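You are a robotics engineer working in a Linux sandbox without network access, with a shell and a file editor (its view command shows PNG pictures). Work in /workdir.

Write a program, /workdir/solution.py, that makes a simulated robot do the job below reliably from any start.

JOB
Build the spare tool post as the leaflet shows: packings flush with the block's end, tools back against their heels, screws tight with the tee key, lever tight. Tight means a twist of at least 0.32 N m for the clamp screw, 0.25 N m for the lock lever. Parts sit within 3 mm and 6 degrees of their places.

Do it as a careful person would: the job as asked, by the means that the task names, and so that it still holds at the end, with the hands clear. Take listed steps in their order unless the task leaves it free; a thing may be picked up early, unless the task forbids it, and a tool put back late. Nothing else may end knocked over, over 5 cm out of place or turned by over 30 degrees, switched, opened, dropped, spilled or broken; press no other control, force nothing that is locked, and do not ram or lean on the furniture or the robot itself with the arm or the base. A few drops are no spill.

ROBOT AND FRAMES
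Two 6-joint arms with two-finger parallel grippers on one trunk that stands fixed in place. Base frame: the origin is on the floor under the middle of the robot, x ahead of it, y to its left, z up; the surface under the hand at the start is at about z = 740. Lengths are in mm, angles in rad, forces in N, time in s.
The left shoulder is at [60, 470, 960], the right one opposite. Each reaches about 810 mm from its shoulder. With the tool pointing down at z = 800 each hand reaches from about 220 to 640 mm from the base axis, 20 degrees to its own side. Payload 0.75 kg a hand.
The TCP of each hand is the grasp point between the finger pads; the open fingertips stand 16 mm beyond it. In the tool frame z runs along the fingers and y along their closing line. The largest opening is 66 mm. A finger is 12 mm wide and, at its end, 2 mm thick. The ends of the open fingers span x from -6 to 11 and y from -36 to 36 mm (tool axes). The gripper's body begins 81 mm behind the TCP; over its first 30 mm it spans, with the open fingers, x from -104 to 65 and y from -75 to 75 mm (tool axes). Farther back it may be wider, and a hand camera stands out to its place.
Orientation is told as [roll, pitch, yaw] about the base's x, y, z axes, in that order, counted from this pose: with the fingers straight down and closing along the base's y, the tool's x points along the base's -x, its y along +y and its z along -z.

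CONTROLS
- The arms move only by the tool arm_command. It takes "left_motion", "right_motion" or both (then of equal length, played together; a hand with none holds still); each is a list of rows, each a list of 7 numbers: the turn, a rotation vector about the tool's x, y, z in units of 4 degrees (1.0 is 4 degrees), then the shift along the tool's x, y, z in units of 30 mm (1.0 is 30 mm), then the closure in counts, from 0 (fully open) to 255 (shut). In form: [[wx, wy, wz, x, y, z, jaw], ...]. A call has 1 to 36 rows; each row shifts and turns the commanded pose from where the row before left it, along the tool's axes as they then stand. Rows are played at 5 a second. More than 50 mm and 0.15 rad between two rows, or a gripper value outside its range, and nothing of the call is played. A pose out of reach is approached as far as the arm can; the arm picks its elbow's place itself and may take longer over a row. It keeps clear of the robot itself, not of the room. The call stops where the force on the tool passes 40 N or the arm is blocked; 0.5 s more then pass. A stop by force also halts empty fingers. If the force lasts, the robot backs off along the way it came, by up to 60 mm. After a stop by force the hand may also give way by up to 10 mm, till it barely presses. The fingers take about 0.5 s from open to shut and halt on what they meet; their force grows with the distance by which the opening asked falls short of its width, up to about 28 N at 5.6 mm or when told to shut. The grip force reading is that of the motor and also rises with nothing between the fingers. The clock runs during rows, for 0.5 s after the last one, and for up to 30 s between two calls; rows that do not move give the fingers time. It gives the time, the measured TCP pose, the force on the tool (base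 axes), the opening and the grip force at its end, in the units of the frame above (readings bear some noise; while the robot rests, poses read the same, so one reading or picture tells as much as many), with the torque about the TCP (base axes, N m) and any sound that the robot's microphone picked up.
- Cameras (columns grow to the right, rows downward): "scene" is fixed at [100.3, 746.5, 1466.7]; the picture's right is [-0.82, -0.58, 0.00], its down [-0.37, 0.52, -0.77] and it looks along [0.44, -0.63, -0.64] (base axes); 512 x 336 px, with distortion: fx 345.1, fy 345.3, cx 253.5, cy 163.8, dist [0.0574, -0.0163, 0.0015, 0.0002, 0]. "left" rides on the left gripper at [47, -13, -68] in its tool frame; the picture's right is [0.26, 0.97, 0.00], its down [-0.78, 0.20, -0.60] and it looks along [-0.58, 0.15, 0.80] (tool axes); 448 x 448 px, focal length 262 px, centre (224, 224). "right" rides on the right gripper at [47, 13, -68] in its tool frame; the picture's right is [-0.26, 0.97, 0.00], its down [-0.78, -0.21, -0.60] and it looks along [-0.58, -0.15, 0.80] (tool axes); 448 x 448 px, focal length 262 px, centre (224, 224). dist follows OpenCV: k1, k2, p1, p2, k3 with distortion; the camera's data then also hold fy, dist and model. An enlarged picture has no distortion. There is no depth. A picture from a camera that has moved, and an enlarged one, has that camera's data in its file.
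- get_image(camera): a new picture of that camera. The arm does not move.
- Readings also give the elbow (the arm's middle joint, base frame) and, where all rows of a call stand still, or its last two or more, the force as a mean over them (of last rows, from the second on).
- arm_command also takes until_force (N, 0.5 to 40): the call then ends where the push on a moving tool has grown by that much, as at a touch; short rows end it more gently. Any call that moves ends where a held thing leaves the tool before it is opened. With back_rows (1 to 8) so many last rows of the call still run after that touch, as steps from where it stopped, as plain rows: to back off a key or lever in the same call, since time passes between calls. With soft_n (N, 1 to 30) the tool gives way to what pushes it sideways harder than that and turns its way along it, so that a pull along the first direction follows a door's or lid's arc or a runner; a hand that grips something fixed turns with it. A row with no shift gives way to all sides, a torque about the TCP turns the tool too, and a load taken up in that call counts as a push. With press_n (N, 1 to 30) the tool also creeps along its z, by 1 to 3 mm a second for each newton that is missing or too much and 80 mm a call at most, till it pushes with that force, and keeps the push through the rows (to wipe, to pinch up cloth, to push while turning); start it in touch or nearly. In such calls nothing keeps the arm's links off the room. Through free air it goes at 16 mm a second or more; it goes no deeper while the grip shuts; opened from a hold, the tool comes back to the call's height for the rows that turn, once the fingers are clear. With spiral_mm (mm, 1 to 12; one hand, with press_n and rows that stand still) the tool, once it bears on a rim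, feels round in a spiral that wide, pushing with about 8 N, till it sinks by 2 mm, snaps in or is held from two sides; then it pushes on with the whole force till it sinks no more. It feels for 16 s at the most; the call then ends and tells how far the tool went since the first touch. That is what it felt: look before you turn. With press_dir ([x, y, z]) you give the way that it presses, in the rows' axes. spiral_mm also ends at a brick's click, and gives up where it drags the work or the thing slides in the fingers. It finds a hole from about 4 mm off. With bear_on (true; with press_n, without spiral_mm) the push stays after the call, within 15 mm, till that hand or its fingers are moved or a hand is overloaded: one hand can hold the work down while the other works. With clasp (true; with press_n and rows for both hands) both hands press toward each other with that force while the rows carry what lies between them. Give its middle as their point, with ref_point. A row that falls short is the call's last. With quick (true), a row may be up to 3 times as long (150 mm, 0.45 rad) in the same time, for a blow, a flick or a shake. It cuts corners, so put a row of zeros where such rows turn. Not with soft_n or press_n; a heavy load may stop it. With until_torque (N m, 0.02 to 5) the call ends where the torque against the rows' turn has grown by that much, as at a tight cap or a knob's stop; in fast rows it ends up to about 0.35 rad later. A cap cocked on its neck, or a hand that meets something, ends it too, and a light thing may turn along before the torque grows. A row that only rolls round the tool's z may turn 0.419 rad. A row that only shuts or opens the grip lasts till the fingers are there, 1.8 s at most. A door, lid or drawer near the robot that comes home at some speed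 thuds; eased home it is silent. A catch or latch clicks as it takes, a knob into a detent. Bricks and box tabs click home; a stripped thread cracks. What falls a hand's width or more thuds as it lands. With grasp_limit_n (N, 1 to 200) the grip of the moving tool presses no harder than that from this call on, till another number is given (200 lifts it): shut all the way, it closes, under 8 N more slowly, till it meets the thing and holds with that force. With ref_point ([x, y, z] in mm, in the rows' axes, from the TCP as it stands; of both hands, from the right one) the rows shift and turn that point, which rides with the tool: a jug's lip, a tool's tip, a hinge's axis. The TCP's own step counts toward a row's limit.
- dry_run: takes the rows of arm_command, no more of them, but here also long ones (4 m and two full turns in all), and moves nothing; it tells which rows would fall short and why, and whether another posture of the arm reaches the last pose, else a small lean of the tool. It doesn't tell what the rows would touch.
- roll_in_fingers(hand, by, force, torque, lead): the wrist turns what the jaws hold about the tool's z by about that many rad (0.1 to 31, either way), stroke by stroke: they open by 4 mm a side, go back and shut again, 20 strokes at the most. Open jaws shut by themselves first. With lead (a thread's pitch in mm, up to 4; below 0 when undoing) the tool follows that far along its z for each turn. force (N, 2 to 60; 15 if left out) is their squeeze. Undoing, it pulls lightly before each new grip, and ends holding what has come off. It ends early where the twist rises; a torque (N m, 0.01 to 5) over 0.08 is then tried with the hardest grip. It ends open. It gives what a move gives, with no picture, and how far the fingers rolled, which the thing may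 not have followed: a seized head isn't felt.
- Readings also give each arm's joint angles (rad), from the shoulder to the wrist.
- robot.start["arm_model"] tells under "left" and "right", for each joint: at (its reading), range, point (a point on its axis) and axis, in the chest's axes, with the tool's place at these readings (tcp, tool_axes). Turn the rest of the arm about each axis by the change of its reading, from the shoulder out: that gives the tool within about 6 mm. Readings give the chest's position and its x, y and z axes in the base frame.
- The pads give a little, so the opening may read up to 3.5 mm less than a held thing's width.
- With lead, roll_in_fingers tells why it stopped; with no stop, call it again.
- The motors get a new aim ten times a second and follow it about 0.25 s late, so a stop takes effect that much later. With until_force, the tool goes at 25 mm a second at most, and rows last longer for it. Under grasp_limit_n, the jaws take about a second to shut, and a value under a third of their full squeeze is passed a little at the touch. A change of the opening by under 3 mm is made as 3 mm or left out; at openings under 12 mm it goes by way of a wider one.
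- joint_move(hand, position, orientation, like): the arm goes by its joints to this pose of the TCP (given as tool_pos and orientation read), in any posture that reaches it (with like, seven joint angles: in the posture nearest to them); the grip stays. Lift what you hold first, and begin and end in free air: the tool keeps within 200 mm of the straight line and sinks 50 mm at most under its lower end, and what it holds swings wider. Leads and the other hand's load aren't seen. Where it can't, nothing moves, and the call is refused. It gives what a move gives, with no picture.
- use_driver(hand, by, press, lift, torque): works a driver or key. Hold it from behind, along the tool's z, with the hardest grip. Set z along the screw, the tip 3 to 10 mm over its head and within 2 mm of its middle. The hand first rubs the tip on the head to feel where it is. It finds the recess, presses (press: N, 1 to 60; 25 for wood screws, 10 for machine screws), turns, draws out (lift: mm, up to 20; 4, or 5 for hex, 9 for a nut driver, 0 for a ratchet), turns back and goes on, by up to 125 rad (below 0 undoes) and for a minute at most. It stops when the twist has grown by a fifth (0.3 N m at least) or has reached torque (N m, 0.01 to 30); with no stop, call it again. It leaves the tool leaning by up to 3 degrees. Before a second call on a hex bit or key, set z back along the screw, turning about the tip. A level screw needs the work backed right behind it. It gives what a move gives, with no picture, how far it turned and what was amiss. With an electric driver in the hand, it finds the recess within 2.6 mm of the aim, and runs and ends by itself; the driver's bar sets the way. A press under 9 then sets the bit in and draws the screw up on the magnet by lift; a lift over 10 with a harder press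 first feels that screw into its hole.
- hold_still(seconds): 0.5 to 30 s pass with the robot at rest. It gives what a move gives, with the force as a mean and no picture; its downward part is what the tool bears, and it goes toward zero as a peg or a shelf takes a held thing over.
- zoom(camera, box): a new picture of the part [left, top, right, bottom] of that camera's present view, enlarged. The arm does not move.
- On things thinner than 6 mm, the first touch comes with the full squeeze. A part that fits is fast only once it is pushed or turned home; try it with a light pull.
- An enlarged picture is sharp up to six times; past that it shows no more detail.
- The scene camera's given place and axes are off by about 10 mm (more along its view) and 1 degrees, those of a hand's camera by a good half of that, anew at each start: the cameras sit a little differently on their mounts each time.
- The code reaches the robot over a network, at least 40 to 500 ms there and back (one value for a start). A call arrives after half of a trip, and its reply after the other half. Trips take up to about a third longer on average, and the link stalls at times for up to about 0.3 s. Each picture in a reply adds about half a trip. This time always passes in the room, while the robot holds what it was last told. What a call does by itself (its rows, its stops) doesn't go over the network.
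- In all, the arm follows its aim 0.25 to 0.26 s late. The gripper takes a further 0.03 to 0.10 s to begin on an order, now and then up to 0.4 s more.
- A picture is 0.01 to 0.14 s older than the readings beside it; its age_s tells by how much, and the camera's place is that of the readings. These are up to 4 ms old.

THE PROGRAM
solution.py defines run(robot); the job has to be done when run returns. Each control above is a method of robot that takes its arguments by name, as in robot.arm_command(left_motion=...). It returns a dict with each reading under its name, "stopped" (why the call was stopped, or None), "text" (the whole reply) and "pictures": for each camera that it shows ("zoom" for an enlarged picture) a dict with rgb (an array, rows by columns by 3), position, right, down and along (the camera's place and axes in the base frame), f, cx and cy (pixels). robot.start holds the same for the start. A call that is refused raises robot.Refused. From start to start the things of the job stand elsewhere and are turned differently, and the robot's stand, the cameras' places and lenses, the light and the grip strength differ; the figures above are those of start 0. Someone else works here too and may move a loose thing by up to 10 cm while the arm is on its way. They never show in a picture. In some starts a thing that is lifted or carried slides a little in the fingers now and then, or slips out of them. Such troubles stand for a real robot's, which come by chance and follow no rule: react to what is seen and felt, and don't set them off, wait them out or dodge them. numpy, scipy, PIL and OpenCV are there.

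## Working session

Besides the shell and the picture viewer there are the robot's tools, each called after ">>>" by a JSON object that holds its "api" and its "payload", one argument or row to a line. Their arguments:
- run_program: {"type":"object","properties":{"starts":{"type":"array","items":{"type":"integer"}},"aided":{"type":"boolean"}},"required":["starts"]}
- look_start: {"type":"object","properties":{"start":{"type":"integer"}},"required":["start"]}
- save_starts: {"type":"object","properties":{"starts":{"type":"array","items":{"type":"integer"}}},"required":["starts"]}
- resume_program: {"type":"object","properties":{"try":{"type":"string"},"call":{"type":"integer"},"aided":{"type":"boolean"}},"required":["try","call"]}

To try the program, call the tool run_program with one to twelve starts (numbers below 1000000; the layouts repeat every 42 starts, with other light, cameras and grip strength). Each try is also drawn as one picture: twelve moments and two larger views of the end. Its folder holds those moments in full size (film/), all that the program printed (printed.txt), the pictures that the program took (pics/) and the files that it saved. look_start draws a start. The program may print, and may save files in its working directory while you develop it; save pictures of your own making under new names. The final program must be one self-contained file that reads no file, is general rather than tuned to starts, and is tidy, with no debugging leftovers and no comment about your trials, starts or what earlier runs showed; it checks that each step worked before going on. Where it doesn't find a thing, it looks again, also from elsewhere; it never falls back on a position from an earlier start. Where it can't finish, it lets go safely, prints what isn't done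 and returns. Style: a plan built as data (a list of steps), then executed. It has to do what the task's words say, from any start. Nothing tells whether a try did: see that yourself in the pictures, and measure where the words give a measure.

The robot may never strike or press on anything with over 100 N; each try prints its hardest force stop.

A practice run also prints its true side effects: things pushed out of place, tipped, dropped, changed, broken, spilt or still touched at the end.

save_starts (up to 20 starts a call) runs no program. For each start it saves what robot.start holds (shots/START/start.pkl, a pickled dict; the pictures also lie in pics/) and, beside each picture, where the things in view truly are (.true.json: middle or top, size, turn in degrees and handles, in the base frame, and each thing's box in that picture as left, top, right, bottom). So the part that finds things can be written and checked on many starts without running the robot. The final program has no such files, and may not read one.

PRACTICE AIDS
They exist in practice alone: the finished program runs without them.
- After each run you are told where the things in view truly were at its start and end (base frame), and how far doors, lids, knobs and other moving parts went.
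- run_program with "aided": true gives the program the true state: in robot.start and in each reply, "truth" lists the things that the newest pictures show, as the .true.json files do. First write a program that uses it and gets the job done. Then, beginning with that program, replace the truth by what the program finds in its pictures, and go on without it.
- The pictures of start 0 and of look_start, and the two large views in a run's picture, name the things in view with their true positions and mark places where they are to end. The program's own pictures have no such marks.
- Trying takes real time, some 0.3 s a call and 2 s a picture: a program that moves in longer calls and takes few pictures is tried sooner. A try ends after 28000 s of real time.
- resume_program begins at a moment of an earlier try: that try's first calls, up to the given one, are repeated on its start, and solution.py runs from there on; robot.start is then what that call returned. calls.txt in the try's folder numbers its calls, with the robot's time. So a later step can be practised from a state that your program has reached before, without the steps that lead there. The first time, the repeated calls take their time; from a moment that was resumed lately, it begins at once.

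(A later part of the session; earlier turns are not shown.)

```bash
cd /workdir; wc -l src/*; cat build.sh; cat src/1_math.py src/2_vision.py
```

```text
   150 src/1_math.py
   287 src/2_vision.py
   155 src/3_parts.py
   138 src/4_find.py
   260 src/5_arm.py
   270 src/6_cell.py
   177 src/7_grasp.py
   419 src/8_handle.py
   355 src/9_turn.py
   179 src/9_zplan.py
   102 src/dev.py
  2492 total
#!/bin/bash
cd /workdir
if [ "$1" = final ]; then cat src/[0-9]_*.py > solution.py; else cat src/[0-9]_*.py src/dev.py "$@" > solution.py; fi
python -c "import ast;ast.parse(open('solution.py').read())" && wc -l solution.py
"""Builds the spare tool post as its leaflet shows.

The hand cameras find every thing by fitting a model of its edges to the pictures.  The bolted
slide serves as the gauge that the arms are calibrated on.  Poses are 4 x 4 matrices in the base
frame, lengths are in mm and angles in rad.
"""
import contextlib
import functools
import itertools
from dataclasses import dataclass, field

import cv2
import numpy as np
from scipy.optimize import least_squares
from scipy.spatial import ConvexHull, KDTree
from scipy.spatial.transform import Rotation

DEG = np.pi / 180
TABLE = 740.0
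X, Y, Z = np.eye(3)


class Trouble(Exception):
    """A step did not go as planned."""


class Stop(Trouble):
    """An arm met a force or a torque that ended its move."""


class Unreachable(Trouble):
    """No hand can get at a thing."""


class Missing(Trouble):
    """A thing is not seen where it should be."""


class Slip(Trouble):
    """The fingers lost what they held."""


# ---------------------------------------------------------------- rigid motions

def at(x=0.0, y=0.0, z=0.0):
    return np.array([[1, 0, 0, x], [0, 1, 0, y], [0, 0, 1, z], [0, 0, 0, 1.0]])


def rx(a):
    c, s = np.cos(a), np.sin(a)
    return np.array([[1, 0, 0, 0], [0, c, -s, 0], [0, s, c, 0], [0, 0, 0, 1]])


def ry(a):
    c, s = np.cos(a), np.sin(a)
    return np.array([[c, 0, s, 0], [0, 1, 0, 0], [-s, 0, c, 0], [0, 0, 0, 1]])


def rz(a):
    c, s = np.cos(a), np.sin(a)
    return np.array([[c, -s, 0, 0], [s, c, 0, 0], [0, 0, 1, 0], [0, 0, 0, 1]])


def pose(axes, place=(0, 0, 0)):
    T = at(*place)
    T[:3, :3] = axes[:3, :3]
    return T


def twist(step):
    """The pose given by a rotation vector followed by a shift."""
    return pose(cv2.Rodrigues(np.array(step[:3], float))[0], step[3:])


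def inv(T):
    return pose(T.T, -T[:3, 3] @ T[:3, :3])


def apply(T, points):
    return np.asarray(points, float) @ T[:3, :3].T + T[:3, 3]


def length(v):
    return np.linalg.norm(v, axis=-1)


def unit(v):
    return v / (length(v)[..., None] + 1e-12)


def wrap(a, period=2 * np.pi):
    return (a + period / 2) % period - period / 2


def heading(v):
    return np.arctan2(v[1], v[0])


def lean(T):
    """The angle between a pose's z and the vertical."""
    return np.arccos(np.clip(T[2, 2], -1, 1))


def gap(A, B):
    """The rotation vector and the shift, in base axes, that take pose B to pose A."""
    R = A[:3, :3] @ B[:3, :3].T
    v, c = np.array([R[2, 1] - R[1, 2], R[0, 2] - R[2, 0], R[1, 0] - R[0, 1]]) / 2, (R.trace() - 1) / 2
    v = unit(v) * np.arctan2(length(v), c) if c > -0.99 else Rotation.from_matrix(R).as_rotvec()
    return np.concatenate([v, A[:3, 3] - B[:3, 3]])


def nudge(T, step):
    """Turns a pose about its own origin and shifts it, both in base axes."""
    return pose(twist(step) @ T, T[:3, 3] + step[3:])


def about(point, T):
    """The turn T, made about a point."""
    return at(*point) @ T @ at(*-np.asarray(point, float))


def turns(n):
    return [rz(2 * np.pi * k / n) for k in range(n)]


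def swept(T, angles):
    """The motions that turn clockwise about a pose's z by these angles."""
    return [T @ rz(-angle) @ inv(T) for angle in angles]


def along(z, place=(0, 0, 0)):
    """A pose whose z points along the given direction."""
    z = unit(np.asarray(z, float))
    x = unit(np.cross(Y if abs(z[1]) < 0.9 else X, z))
    return pose(np.stack([x, np.cross(z, x), z], 1), place)


def between(A, B, step=15.0, turn=0.1):
    """Poses on the straight way from A (left out) to B."""
    d = gap(B, A)
    n = int(max(length(d[3:]) / step, length(d[:3]) / turn)) + 1
    return [nudge(A, d * k / n) for k in range(1, n + 1)]


def belief(degrees, mm, axes=np.eye(4)):
    """The information matrix of a pose known to within these spreads along the given axes."""
    spread = np.concatenate([DEG * np.ones(3) * degrees, np.ones(3) * mm])
    R = np.kron(np.eye(2), axes[:3, :3])
    return R @ np.diag(spread ** -2.0) @ R.T


# ---------------------------------------------------------------- models and how they are fitted to pictures

class Shape:
    """A union of convex solids, with the edges that a camera sees on them."""

    def __init__(self):
        self.solids, self.lines, self.rims, self.rods, self.sampled = [], [], [], [], {}

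    def hull(self, corners, paint='steel'):
        self.solids.append((ConvexHull(corners), paint))
        return self

    def line(self, *corners):
        self.lines += [np.array(pair, float) for pair in zip(corners, corners[1:])]
        return self

    def rim(self, centre, radius, normal=Z):
        self.rims.append((along(normal, centre), radius))
        return self

    def box(self, low, high, paint='steel', edges='xyz'):
        corners = np.array(list(itertools.product(*zip(low, high))), float)
        for a, b in itertools.combinations(corners, 2):
            if (a != b).sum() == 1 and 'xyz'[(a != b).argmax()] in edges:
                self.line(a, b)
        return self.hull(corners, paint)

    def rounded_box(self, low, high, radius, paint):
        inner = Shape().box(np.add(low, radius), np.subtract(high, radius))
        self.rods += [(along(b - a, a), length(b - a), radius) for a, b in inner.lines]
        bulges = radius * unit(np.array(list(itertools.product((-1, -0.4, 0, 0.4, 1), repeat=3))))
        return self.hull((inner.corners[:, None] + bulges).reshape(-1, 3), paint)

    def rod(self, start, end, radius, paint='steel', rims=(0, 1)):
        T, height = along(np.subtract(end, start), start), length(np.subtract(end, start))
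        self.rods.append((T, height, radius))
        self.rims += [(T @ at(z=k * height), radius) for k in rims]
        return self.hull(np.concatenate([apply(T @ at(z=z), radius * circle(16)) for z in (0, height)]), paint)

    def planes(self):
        faces = [np.unique(hull.equations.round(6), axis=0) for hull, _ in self.solids]
        return np.concatenate(faces), np.cumsum([0] + [len(f) for f in faces[:-1]])

    def corners(self):
        return np.concatenate([hull.points[hull.vertices] for hull, _ in self.solids])

    def middle(self):
        return (self.corners.min(0) + self.corners.max(0)) / 2

    def radius(self):
        return length(self.corners - self.middle).max()

    def skin(self):
        """Points all over the surface, and the paint of each."""
        points, paints = [], []
        for hull, paint in self.solids:
            found, step = [], np.clip(np.cbrt(hull.volume) / 10, 1.5, 5 if self.radius < 200 else 10)
            for triangle in hull.points[hull.simplices]:
                n = int(2 * length(triangle - triangle[[1, 2, 0]]).max() / step) + 1
                i, j = np.triu_indices(n + 1)
                found.append(np.stack([i, j - i, n - j], 1) @ triangle / n)
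            found = np.concatenate(found)
            points.append(found[np.unique(np.floor(found / step + 0.01), axis=0, return_index=True)[1]])
            paints += [paint] * len(points[-1])
        return np.concatenate(points), np.array(paints)

    def distance(self, points):
        """How far each point is outside the shape (less than the true distance near corners)."""
        planes, firsts = self.planes
        return np.maximum.reduceat(points @ planes[:, :3].T + planes[:, 3], firsts, 1).min(1)

    def hides(self, eye, points, inset=0.25):
        planes, firsts = self.planes
        near = points @ planes[:, :3].T + planes[:, 3] + inset
        fall = near - (planes[:, :3] @ eye + planes[:, 3] + inset)
        cut = near / np.where(abs(fall) < 1e-9, 1e-9, fall)
        enter = np.maximum.reduceat(np.where(fall > -1e-9, cut, 0), firsts, 1)
        leave = np.minimum.reduceat(np.where(fall > -1e-9, 1, cut), firsts, 1)
        return (np.maximum(enter, 0) < np.minimum(leave, 1)).any(1)

    def edges(self, eye, step):
        """Points on the edges that the shape itself leaves in sight, and the edges' directions."""
        step = 1.4 ** round(np.log(step) / np.log(1.4))
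        if step not in self.sampled:
            pieces = [sample_line(a, b, step) for a, b in self.lines]
            for T, radius in self.rims:
                ring = circle(max(8, int(2 * np.pi * radius / step)))
                pieces.append((apply(T, radius * ring), np.cross(Z, ring) @ T[:3, :3].T))
            self.sampled[step] = [tuple(np.concatenate(part) for part in zip(*pieces))]
        pieces = list(self.sampled[step])
        for T, height, radius in self.rods:
            e = apply(inv(T), eye)
            for side in (-1, 1):
                foot = T @ rz(heading(e) + side * np.arccos(min(1, radius / length(e[:2]))))
                pieces.append(sample_line(*apply(foot, [[radius, 0, 0], [radius, 0, height]]), step))
        points, directions = (np.concatenate(part) for part in zip(*pieces))
        seen = ~self.hides(eye, points) if self.solids else np.ones(len(points), bool)
        return points[seen], directions[seen]


def circle(n):
    a = np.arange(n) * 2 * np.pi / n
    return np.stack([np.cos(a), np.sin(a), 0 * a], 1)


def sample_line(a, b, step):
    n = max(1, int(length(b - a) / step))
    return a + np.outer((np.arange(n) + 0.5) / n, b - a), np.tile(unit(b - a), (n, 1))


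MARGIN = 60
TINTS = {'table': [(0.3, 0.1), (0.45, 0.16)], 'steel': [(0.06, 0.04), (0.14, 0.16)],
         'brass': [(0.23, 0.6), (0.08, 0.4)], 'wood': [(0.28, 0.4)], 'bronze': [(0.52, 0.42), (0.65, 0.6)],
         'green': [(-0.45, 0.4)], 'red': [(0.8, 0.12)]}
PAINTS = [*TINTS, 'dark']


def edge_strength(across, lengthwise):
    g = np.maximum(across - 1.5 * lengthwise, 0) ** 2
    return g / (g + 0.025 ** 2)


class View:
    """A picture with the pose of its camera, and the (shape, pose) pairs that may block its sight."""

    def __init__(self, picture, camera, blockers=()):
        self.rgb, self.f, self.camera, self.blockers = picture['rgb'], picture['f'], camera, list(blockers)
        self.centre = np.array([picture['cx'], picture['cy']]) - 0.5
        smooth = cv2.GaussianBlur(self.rgb.astype(np.float32), (0, 0), 1.0)
        level = cv2.GaussianBlur(smooth.mean(2), (0, 0), 5)[..., None] + 14
        self.gx, self.gy = (cv2.Sobel(smooth, cv2.CV_32F, *d, scale=1 / 8) / level for d in ((1, 0), (0, 1)))

    def pixels(self, points):
        P = apply(inv(self.camera), points)
        return self.centre + self.f * P[..., :2] / np.maximum(P[..., 2:], 1)

    def ground(self, pixels, height):
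        """Where the rays through these pixels meet a level plane."""
        flat = (np.asarray(pixels, float) - self.centre) / self.f
        rays = flat @ self.camera[:3, :2].T + self.camera[:3, 2]
        return self.camera[:3, 3] + rays * (height - self.camera[2, 3]) / np.minimum(rays[..., 2:], -0.05)

    def sees(self, points):
        u, eye = self.pixels(points), self.camera[:3, 3]
        seen = ((u > 2) & (u < len(self.rgb) - 3)).all(1) & ((points - eye) @ self.camera[:3, 2] > 15)
        for shape, T in self.blockers:
            rays, middle = points[seen] - eye, apply(T, shape.middle) - eye
            if (length(np.cross(unit(rays), middle)) < shape.radius).any():
                seen[seen] = ~shape.hides(apply(inv(T), eye), apply(inv(T), points[seen]))
        return seen

    def outline(self, shape, T, spacing=7):
        """The points of a shape's edges in sight, their pixels and the edges' normals there."""
        eye = apply(inv(T), self.camera[:3, 3])
        points, directions = shape.edges(eye, max(0.5, spacing * length(eye) / self.f))
        points = apply(T, points)
        seen = self.sees(points)
        points, directions = points[seen], directions[seen] @ T[:3, :3].T
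        u = self.pixels(points)
        return points, u, unit(self.pixels(points + 0.01 * directions) - u)[:, ::-1] * [1, -1]

    def crossings(self, u, normals, reach):
        """The picture's edges met along each normal: how far away they are and how clear."""
        steps, tangents = np.arange(-reach, reach + 1), normals[:, ::-1] * [1, -1]
        gx = gy = 0
        for aside in (-1.5, 0, 1.5):
            where = ((u + aside * tangents)[:, None] + steps[:, None] * normals[:, None]).astype(np.float32)
            gx, gy = (s + cv2.remap(g, where, None, cv2.INTER_LINEAR) / 3 for s, g in ((gx, self.gx), (gy, self.gy)))
        across, lengthwise = (length(gx * d[:, None, :1] + gy * d[:, None, 1:]) for d in (normals, tangents))
        a, b, c = across[:, :-2], across[:, 1:-1], across[:, 2:]
        offsets = steps[1:-1] + np.clip((a - c) / np.minimum(2 * (a - 2 * b + c), -1e-9), -0.5, 0.5)
        return offsets, np.where((b >= a) & (b > c), edge_strength(b, lengthwise[:, 1:-1]), 0)

    def edge_maps(self):
        """For eight directions, how near each pixel is to an edge with that normal."""
        maps = []
        for c, s, _ in circle(16)[:8]:
            g = edge_strength(length(self.gx * c + self.gy * s), length(self.gy * c - self.gx * s))
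            maps.append(cv2.GaussianBlur(cv2.dilate(g.astype(np.float32), np.ones((3, 3))), (0, 0), 1.5))
        return np.pad(maps, ((0, 0), (MARGIN, MARGIN), (MARGIN, MARGIN)))

    def paints(self):
        """How much each pixel looks like each paint, by the logarithms of red / green and green / blue."""
        logs = np.log(cv2.GaussianBlur(self.rgb.astype(np.float32), (0, 0), 1.0) + 18)
        u, v, level = logs[..., 0] - logs[..., 1], logs[..., 1] - logs[..., 2], logs[..., 0]
        misfit = np.array([np.min([(u - a) ** 2 + (v - b) ** 2 for a, b in tints], 0) for tints in TINTS.values()])
        like = np.exp((misfit.min(0) - misfit) / 0.01)
        like /= like.sum(0)
        glare = like[1] * (self.rgb[..., 1] > 225) / 2
        like[1:3] += [-glare, glare]
        usual = np.average(level, weights=like[0] + 1e-6)
        return np.dstack([*like, like[1] * np.clip(0.5 + 3 * (usual - level), 0, 1)])

    def silhouette(self, *placed):
        """For each pixel, the number of the paint that the (shape, pose) pairs put there, else 0."""
        mask = np.zeros(self.rgb.shape[:2], np.uint8)
        for shape, T in placed:
            for hull, paint in shape.solids:
                corners = apply(T, hull.points)
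                if ((corners - self.camera[:3, 3]) @ self.camera[:3, 2]).max() > 15:
                    outline = cv2.convexHull(np.int32(8 * self.pixels(corners)))
                    cv2.fillConvexPoly(mask, outline, PAINTS.index(paint), shift=3)
        return mask

    def clear(self):
        """The pixels that no blocker covers."""
        return cv2.erode(np.uint8(self.silhouette(*self.blockers) == 0), np.ones((5, 5)), borderValue=0)

    def scale(self, point):
        """Pixels to the mm at a point."""
        return self.f / length(point - self.camera[:3, 3])

    def overlap(self, shape, T):
        """How well a shape covers its paints, and leaves none of them uncovered close by."""
        mask = self.silhouette((shape, T))
        near = cv2.dilate(mask, np.ones((int(16 * self.scale(apply(T, shape.middle))) | 1,) * 2))
        where = (near > 0) & (self.clear > 0)
        paints, inside = self.paints[where], mask[where] > 0
        like = 0.6 * (1 - paints[:, 0]) + 0.4 * paints[np.arange(len(paints)), np.where(inside, mask[where], near[where])]
        return like[inside].sum() / (inside.sum() + like[~inside].sum() + 1)

    def best_shift(self, shape, T, reach):
        """The shift in pixels that lays a shape's edges best on the picture's, and how well."""
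        points, u, normals = self.outline(shape, T, 8)
        total, reach = 0, int(min(reach, MARGIN))
        for (a, b), k in zip(u.round().astype(int) + MARGIN, np.round(heading(normals.T) * 8 / np.pi).astype(int) % 8):
            total = total + self.edge_maps[k, b - reach:b + reach + 1:2, a - reach:a + reach + 1:2]
        if len(u) == 0:
            return np.zeros(2), 0.0
        return np.array(np.unravel_index(total.argmax(), total.shape))[::-1] * 2 - reach, total.max() / (len(u) + 5)

    def slid(self, shape, T, reach, level=False):
        """A pose moved across the picture, or on its level, to where its edges fit best."""
        middle = apply(T, shape.middle if shape.solids else np.zeros(3))
        shift, _ = self.best_shift(shape, T, reach)
        if level and unit(middle - self.camera[:3, 3])[2] < -0.35:
            return at(*self.ground(self.pixels(middle) + shift, middle[2]) - middle) @ T
        return at(*self.camera[:3, :2] @ shift * apply(inv(self.camera), middle)[2] / self.f) @ T


@dataclass
class Fit:
    pose: np.ndarray
    information: np.ndarray
    score: float
    points: int


def refine(shape, start, prior, views, widths=(8, 5, 3, 2, 1.3, 1), pivot=None):
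    """Fits a shape's edges to the views.  The prior tells how well start is known, about the pivot."""
    to_pivot = np.eye(4) if pivot is None else at(*apply(inv(start), pivot))
    first = T = start @ to_pivot
    for width in widths:
        rows, offsets, strengths = [], [], []
        for view in views:
            points, u, normals = view.outline(shape, T @ inv(to_pivot))
            if len(points) < 3:
                continue
            P = apply(inv(view.camera), points)
            pull = view.f / P[:, 2:] * np.c_[normals, -(normals * P[:, :2]).sum(1) / P[:, 2]] @ view.camera[:3, :3].T
            rows.append(np.c_[np.cross(points - T[:3, 3], pull), pull])
            for store, found in zip((offsets, strengths), view.crossings(u, normals, int(3 * width + 2))):
                store.append(found)
        if sum(map(len, rows)) < 8:
            return Fit(start, np.zeros((6, 6)), 0.0, 0)
        J, offsets, strengths = (np.concatenate(part) for part in (rows, offsets, strengths))
        step, so_far = np.zeros(6), gap(T, first)
        for _ in range(4):
            votes = strengths * np.exp(-0.5 * ((offsets - (J @ step)[:, None]) / width) ** 2)
            total = votes.sum(1)
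            weights = total / (total + 0.25) / (2 * width) ** 2
            information = J.T @ (J * weights[:, None])
            wanted = (votes * offsets).sum(1) / (total + 1e-9)
            step = np.linalg.solve(information + prior, J.T @ (weights * wanted) - prior @ so_far)
        T = nudge(T, step)
    score = (strengths * np.exp(-0.5 * ((offsets - (J @ step)[:, None]) / 1.5) ** 2)).max(1).mean()
    return Fit(T @ inv(to_pivot), information, score, len(J))
```

```bash
cd /workdir; cat src/3_parts.py src/4_find.py
```

```text
# ---------------------------------------------------------------- the things of the job

STUD_TOP = 96.7
SLIDE_HEIGHT = 53.6
PIN = np.array([-19.0, 0, 0])
PACKING_PLACES = [rz(turn) @ at(-13, 21.3, 9.7) for turn in (0, np.pi)]
ON_PACKING = at(16, 0, 5)
HANDLE = at(10, 0, 21.5) @ ry(-19 * DEG)
SCREW_HOLES = [np.array([x, y, 42.0]) for x in (-14.1, 14.1) for y in (21.3, -21.3)]


def slide_shape():
    s = Shape().box((-36, -108, -25), (36, 42, 0)).box((-29, -116.3, -46.1), (29, 47.4, -25))
    s.box((-62.2, -130.4, -SLIDE_HEIGHT), (62.2, 62.2, -46.1))
    s.rod((0, 0, 0), (0, 0, STUD_TOP - 0.8), 4.76, rims=[0]).rim((0, 0, STUD_TOP), 4)
    s.rod(PIN, PIN + 14 * Z, 3, rims=[0]).rim(PIN + 15 * Z, 2.3)
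    s.rod((0, -118.8, -13), (0, -130.8, -13), 17).rod((0, -130.8, -13), (0, -140, -13), 24.4)
    for x, y in itertools.product((-50.3, 50.3), (50.4, -118.8)):
        s.rod((x, y, -46.1), (x, y, -40.6), 6.2)
    return s.hull(list(itertools.product((-22, 22), (-140, -166), (-35, 9))))


def block_shape():
    s = Shape().box((-26, -28, 0), (26, 28, 9.7)).box((-26, -28, 31.3), (26, 28, 42))
    s.box((-26, -14.5, 9.7), (26, 14.5, 31.3), edges='xz').rim((0, 0, 42), 10.3)
    for hole in SCREW_HOLES:
        s.rim(hole, 4.7)
    return s


def tool_shape():
    s = Shape().box((-48, -6, 0), (-17.5, 6, 12), 'green').box((-17.5, -6, 0), (35.4, 6, 12), edges='x')
    s.line((35.4, 6, 12), (48, 5.8, 12), (35.4, -3, 12))
    return s.hull([(35.4, y, z) for y in (-4, 6) for z in (0, 12)] + [(48, 5.8, 12)])


def lever_shape():
    s = Shape().rod((0, 0, 0), (0, 0, 27.6), 15).rim((0, 0, 18.2), 15).rim((0, 0, 0), 6.5)
    s.hull(np.concatenate([15 * circle(16) + 27.6 * Z, 10.5 * circle(16) + 30.9 * Z])).rim(30.9 * Z, 10.5)
    return s.rod(*apply(HANDLE, [0 * X, 60 * X]), 4.4, rims=[])


def key_shape():
    s, hexagon = Shape().rounded_box((-36, -7, 89.5), (36, 7, 106), 3.2, 'red'), 3.46 * circle(6)
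    for corner in hexagon:
        s.line(corner, corner + 89.5 * Z)
    return s.line(*hexagon, hexagon[0]).hull(np.concatenate([hexagon, hexagon + 89.5 * Z]))


def screw_block_shape():
    s = Shape().box((-85, -22, 0), (85, 22, 22), 'wood')
    for x in (-66, -22, 22, 66):
        s.rim((x, 0, 22), 4.5)
    return s


SHAPES = {
    'slide': slide_shape(),
    'sleeve': Shape().rod((0, 0, 0), (0, 0, 48), 9, 'bronze').rim(48 * Z, 6.24),
    'ring': Shape().rod((0, 0, 0), (0, 0, 8), 27).rim(8 * Z, 10.3).rim(PIN + 8 * Z, 4.9),
    'block': block_shape(),
    'packing': Shape().box((-39, -6, 0), (39, 6, 5), 'brass').box((-39, -6, 5), (-32, 6, 17), 'brass'),
    'tool': tool_shape(),
    'screw': Shape().rod(22 * Z, 30 * Z, 6.5, 'dark').rod((0, 0, 0), 22 * Z, 3.7, 'dark', [0]).rim(30 * Z, 3.5),
    'collar': Shape().rod((0, 0, 0), (0, 0, 28), 12).rim(28 * Z, 6.4),
    'washer': Shape().rod((0, 0, 0), (0, 0, 5), 14, 'brass').rim(5 * Z, 6.4),
    'lever': lever_shape(),
    'key': key_shape(),
    'key block': Shape().box((-32, -32, 0), (32, 32, 34), 'wood').rim(34 * Z, 4.5),
    'peg': Shape().box((-22, -22, 0), (22, 22, 11.7), 'wood').rod(11.7 * Z, 20 * Z, 8, 'wood', rims=[]),
    'screw block': screw_block_shape(),
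    'rest': (Shape().box((-42, -22, 0), (42, -12.4, 14)).box((-42, 12.4, 0), (42, 22, 14))
             .box((-42, -12.4, 0), (42, 12.4, 5.4))),
    'leaflet': (Shape().box((-96, -210, 0), (96, 210, 3))
                .hull([(x + d, y, z) for x, z in ((-96, 0), (-10, 265)) for y in (-210, 210) for d in (0, 8)])),
}
PIN_HOLE = Shape().rim(PIN + 8 * Z, 4.9)


def resting(kind, turn, raised=0.0):
    """A way to lie on the table, with the shape's middle over the origin."""
    corners = apply(turn, SHAPES[kind].corners)
    return at(*-apply(turn, SHAPES[kind].middle)[:2], raised - corners[:, 2].min()) @ turn


UPRIGHT, QUARTER = np.eye(4), np.pi / 2
LIES = {kind: [resting(kind, *way) for way in ways] for kind, ways in {
    'leaflet': [[UPRIGHT]], 'screw block': [[UPRIGHT]], 'key block': [[UPRIGHT]], 'peg': [[UPRIGHT]],
    'block': [[UPRIGHT]], 'rest': [[UPRIGHT]], 'ring': [[UPRIGHT]],
    'key': [[UPRIGHT, 6], [rx(QUARTER + 2 * DEG)]],
    'tool': [[UPRIGHT]],
    'lever': [[ry(9 * DEG) @ rx(QUARTER)], [ry(9 * DEG) @ rx(-QUARTER)], [UPRIGHT]],
    'packing': [[UPRIGHT], [rx(QUARTER)], [rx(-QUARTER)], [UPRIGHT, 7], [ry(0.3)], [ry(-0.3)]],
    'sleeve': [[UPRIGHT], [ry(QUARTER)]],
    'collar': [[UPRIGHT], [ry(QUARTER)]],
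    'washer': [[UPRIGHT, 20], [UPRIGHT]],
    'screw': [[ry(83 * DEG)], [UPRIGHT, 6]],
}.items()}
COUNTS = {'packing': 2, 'tool': 2, 'screw': 4}
WEIGHTS = {'block': 5.7, 'lever': 1.7, 'ring': 1.2, 'tool': 1.0}


# ---------------------------------------------------------------- the gripper, in its tool frame

TIP = np.array([2.9, 0, 16.0])
FINGER = [[(8, 0, 16), (-2.1, 0, 16), (7.5, 2.2, 16), (-2.1, 2.2, 16),
           (17, 4.9, -30), (-18.5, 4.5, -30), (17, 21.8, -30), (-18.5, 21.8, -30)],
          [(17, 4.9, -30), (-18.5, 4.5, -30), (17, 21.8, -30), (-18.5, 21.8, -30)]
          + list(itertools.product((29, -25), (6, 24), (-45, -55)))
          + list(itertools.product((17, -22), (6, 26), [-81]))]
FINGER_EDGES = [[(16.53, 4.95, -30), (7.98, 0, 16), (-2.11, 0, 16), (-23.67, 5.88, -45)],
                [(7.51, 2.18, 16), (16.96, 21.79, -30)],
                [(8.27, 4.95, -35), (1.26, 1.98, -1.43), (-13.58, 5.88, -45)]]
BODY = [((-28, -75, -116), (28, 75, -81)), ((-30, -30, -215), (30, 30, -116)),
        ((-104, -28, -175), (-28, 28, -98)), ((28, -27, -92), (66, 27, -62))]
HAND_BALLS = np.array([(-45, 0, -135, 75), (0, 45, -100, 45), (0, -45, -100, 45), (40, 0, -77, 40),
                       (0, 0, -50, 55), (0, 0, -5, 40)])
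OPEN = 66.0


def both_fingers(corners, opening):
    return [(np.array(corners) + opening / 2 * Y) * [1, side, 1] for side in (-1, 1)]


@functools.lru_cache(None)
def finger_shape(opening):
    s = Shape()
    for piece in FINGER:
        for corners in both_fingers(piece, opening):
            s.hull(corners)
    return s


@functools.lru_cache(None)
def gripper_shape(opening):
    s = Shape()
    s.solids += finger_shape(opening).solids
    for low, high in BODY:
        s.box(low, high)
    return s


def finger_outline(opening):
    s = Shape()
    for edge in FINGER_EDGES:
        for corners in both_fingers(edge, opening):
            s.line(*corners)
    return s


def tool_axes(azimuth, tilt=0.0, roll=0.0):
    """The fingers point down, then tilt so that they point toward the azimuth; the camera is behind them."""
    return rz(azimuth) @ ry(np.pi - tilt) @ rz(roll)



# ---------------------------------------------------------------- finding loose things

LAYERS = np.array([3, 9, 15, 22, 30, 42, 100])
CELL = 2.0


class Chart:
    """The paints that some views show on level grids over a part of the table."""

    def __init__(self, views, low, high):
        self.views, self.low, self.struck = views, np.asarray(low, float), []
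        axes = [np.arange(a, b, CELL) for a, b in zip(low, high)]
        self.places = np.stack(np.meshgrid(*axes, [TABLE], indexing='ij'), -1)[:, :, 0]
        sums = np.zeros((len(LAYERS), *self.places.shape[:2], len(PAINTS)), np.float32)
        for view in views:
            K = np.array([[view.f, 0, view.centre[0]], [0, view.f, view.centre[1]], [0, 0, 1]])
            rays = np.dstack([*np.indices(view.clear.shape)[::-1], view.clear * 0 + 1]) @ np.linalg.inv(K).T
            steep = np.maximum(-unit(rays) @ view.camera[2, :3], 0)
            weighted = np.float32(view.paints * (view.clear * steep ** 4)[..., None])
            for layer, height in zip(sums, LAYERS):
                grid = np.array([[0, CELL, low[0]], [CELL, 0, low[1]], [0, 0, TABLE + height], [0, 0, 1]])
                layer += cv2.warpPerspective(weighted, K @ inv(view.camera)[:3] @ grid, layer.shape[1::-1],
                                             flags=cv2.WARP_INVERSE_MAP | cv2.INTER_NEAREST)
        total = sums[..., :len(TINTS)].sum(3, keepdims=True)
        self.paints = sums / (total + 1e-6)
        self.looks = ((total > 0) - self.paints[..., :1] + self.paints) / 2
        bare = cv2.erode(np.uint8(self.paints[0, ..., 0] > 0.8), np.ones((7, 7)))
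        patches = [c for c in cv2.findContours(bare, cv2.RETR_EXTERNAL, cv2.CHAIN_APPROX_SIMPLE)[0] if cv2.contourArea(c) > 150]
        self.table = cv2.fillConvexPoly(bare * 0, cv2.convexHull(np.concatenate(patches)), 1) if patches else bare + 1
        self.open = {paint: self.table.copy() for paint in PAINTS}

    def strike(self, shape, T):
        """Takes a thing that is accounted for out of the search."""
        self.struck.append((shape, T))
        for hull, paint in shape.solids:
            outline = cv2.convexHull(np.int32((apply(T, hull.points)[:, 1::-1] - self.low[::-1]) / CELL + 0.5))
            for struck in {paint} if paint == 'wood' else {paint, 'steel', 'dark'}:
                cv2.polylines(cv2.fillConvexPoly(self.open[struck], outline, 0), [outline], True, 0, 4)

    def cells(self, points):
        index = np.round((points[..., :2] - self.low) / CELL).astype(int)
        return tuple(np.clip(index[..., k], 0, self.places.shape[k] - 1) for k in (0, 1))

    def guesses(self, kind, lie, count):
        """The poses at which a kind of thing, lying so, matches the paints best; each with its score."""
        points, layers, paints, weights = stencil(kind, lie)
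        size, paint = int(SHAPES[kind].radius / CELL) | 1, np.bincount(paints).argmax()
        likely = cv2.blur(self.paints[np.bincount(layers).argmax(), ..., paint], (size, size)) > 0.12
        stride = 1 + size // 12
        seeds = self.places[::stride, ::stride][(likely & (self.open[PAINTS[paint]] > 0))[::stride, ::stride]]
        turns = 1 if is_round(kind) and lean(LIES[kind][lie]) < 0.1 else max(30, size // 4 * 2)
        yaws = np.arange(turns) * 2 * np.pi / turns
        scores = np.array([self.looks[(layers, *self.cells(seeds[:, None] + apply(rz(yaw), points)), paints)] @ weights
                           for yaw in yaws])
        found = []
        while len(found) < count and scores.max(initial=0) > 0.15:
            turn, seed = np.unravel_index(scores.argmax(), scores.shape)
            found.append((scores[turn, seed] - 0.06 * (lie > 0), at(*seeds[seed]) @ rz(yaws[turn]) @ LIES[kind][lie]))
            scores[np.ix_(abs(wrap(yaws - yaws[turn])) < 20 * DEG, length(seeds - seeds[seed]) < 0.7 * size * CELL)] = 0
        return found

    def candidates(self, kind, hints=()):
        """Poses of a kind of thing, each with its scores for the paint and for the edges and outline."""
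        shape, found = SHAPES[kind], []
        guesses = [g for lie in range(len(LIES[kind])) for g in self.guesses(kind, lie, 12 if kind == 'ring' else 5)]
        for score, T in sorted(guesses, key=lambda g: -g[0])[:14] + [(0.5, T) for T in hints]:
            middle = apply(T, shape.middle)
            views = sorted(self.views, key=lambda v: -v.sees(apply(T, shape.corners)).mean() * v.scale(middle))[:2]
            T, looks = fit_lying(kind, T, views)
            if not any(same_place(shape, T, U) for other, U in self.struck if other is shape):
                found.append((score, looks, T))
        return found

    def pick_out(self, kind):
        """The pose of the clearest thing of a kind that is not yet accounted for, or None."""
        score, looks, T = max(self.candidates(kind), key=lambda c: c[0] + c[1], default=(0, 0, None))
        if score + looks > 1.26:
            self.strike(SHAPES[kind], T)
            return T

    def confirm(self, kind, last):
        """The exact pose of a thing that was last seen at a pose, or None if it is gone."""
        middle, hints = SHAPES[kind].middle, [last]
        for _ in range(1 + 2 * (kind == 'packing')):
            near = [c for c in self.candidates(kind, hints) if length(apply(c[2], middle) - apply(last, middle)) < 22]
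            _, looks, T = max(near, key=lambda c: c[1], default=(0, 0, last))
            hints = [T @ about(middle * X, turn @ rx(roll)) for turn in turns(2) for roll in (0, 0.4, -0.4)]
        if looks > 0.9:
            return turned_to_hole(T, self.views) if kind == 'ring' else T


def turned_to_hole(T, views):
    """A ring's pose, turned to where the views show its pin hole."""
    fits = [refine(PIN_HOLE, T @ turn, belief(0.1, 1.0), views, (3, 2, 1.3)) for turn in turns(36)]
    hole = apply(inv(T) @ max(fits, key=lambda f: f.score).pose, PIN)
    return T @ rz(heading(-hole))


def same_place(shape, A, B):
    a, b = (apply(T, shape.skin[0])[:, :2] for T in (A, B))
    return (KDTree(a).query(b)[0] < 4).mean() > 0.45


def is_round(kind):
    return kind in ('sleeve', 'collar', 'washer', 'screw')


@functools.lru_cache(None)
def stencil(kind, lie):
    """Points on top of a lying thing, which count for it, and points just round it, which count against it."""
    points, paints = SHAPES[kind].skin
    points = apply(LIES[kind][lie], points)
    layers = abs(points[:, 2:] - LAYERS).argmin(1)
    order = [k for k in np.argsort(-points[:, 2]) if abs(points[k, 2] - LAYERS[layers[k]]) < 7]
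    top = np.array(order)[np.unique(np.round(points[order, :2] / 4), axis=0, return_index=True)[1]]
    tree, rng = KDTree(points[top, :2]), np.random.default_rng(0)
    around = points[rng.choice(top, 4000), :2] + rng.uniform(-1, 1, (4000, 2)) * max(8, SHAPES[kind].radius / 8)
    distance, nearest = tree.query(around)
    inside, outside = rng.permutation(top)[:60], np.flatnonzero(distance > 4)[:60]
    like = np.concatenate([inside, top[nearest[outside]]])
    return (np.c_[np.concatenate([points[inside, :2], around[outside]]), 0 * like], layers[like],
            np.array([PAINTS.index(p) for p in paints[like]]),
            np.concatenate([np.full(len(inside), 1 / len(inside)), np.full(len(outside), -1 / len(outside))]))


def fit_lying(kind, T, views):
    """Fits a thing that lies about at T, and scores the fit.  Only a packing may lean on something."""
    shape = SHAPES[kind]
    scale = views[0].scale(apply(T, shape.middle))
    T = views[0].slid(shape, T, max(4, max(5, shape.radius / 10) * scale), level=True)
    prior = belief((8, 8, 8), (4, 4, 5)) if kind == 'packing' else belief((1, 1, 8), (4, 4, 1.5))
    T = refine(shape, T, prior, views, (6, 5, 4, 3, 2), apply(T, shape.middle)).pose
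    fits = [(refine(shape, T, belief(0.7, 1.2), [view], (3, 2, 1.3), apply(T, shape.middle)), view) for view in views]
    scores = [fit.score + view.overlap(shape, fit.pose) for fit, view in fits if fit.points]
    sunk = max(0, TABLE - 2.5 - apply(T, shape.corners)[:, 2].min())
    return T, np.mean(scores or [0]) - 0.06 * sunk
```

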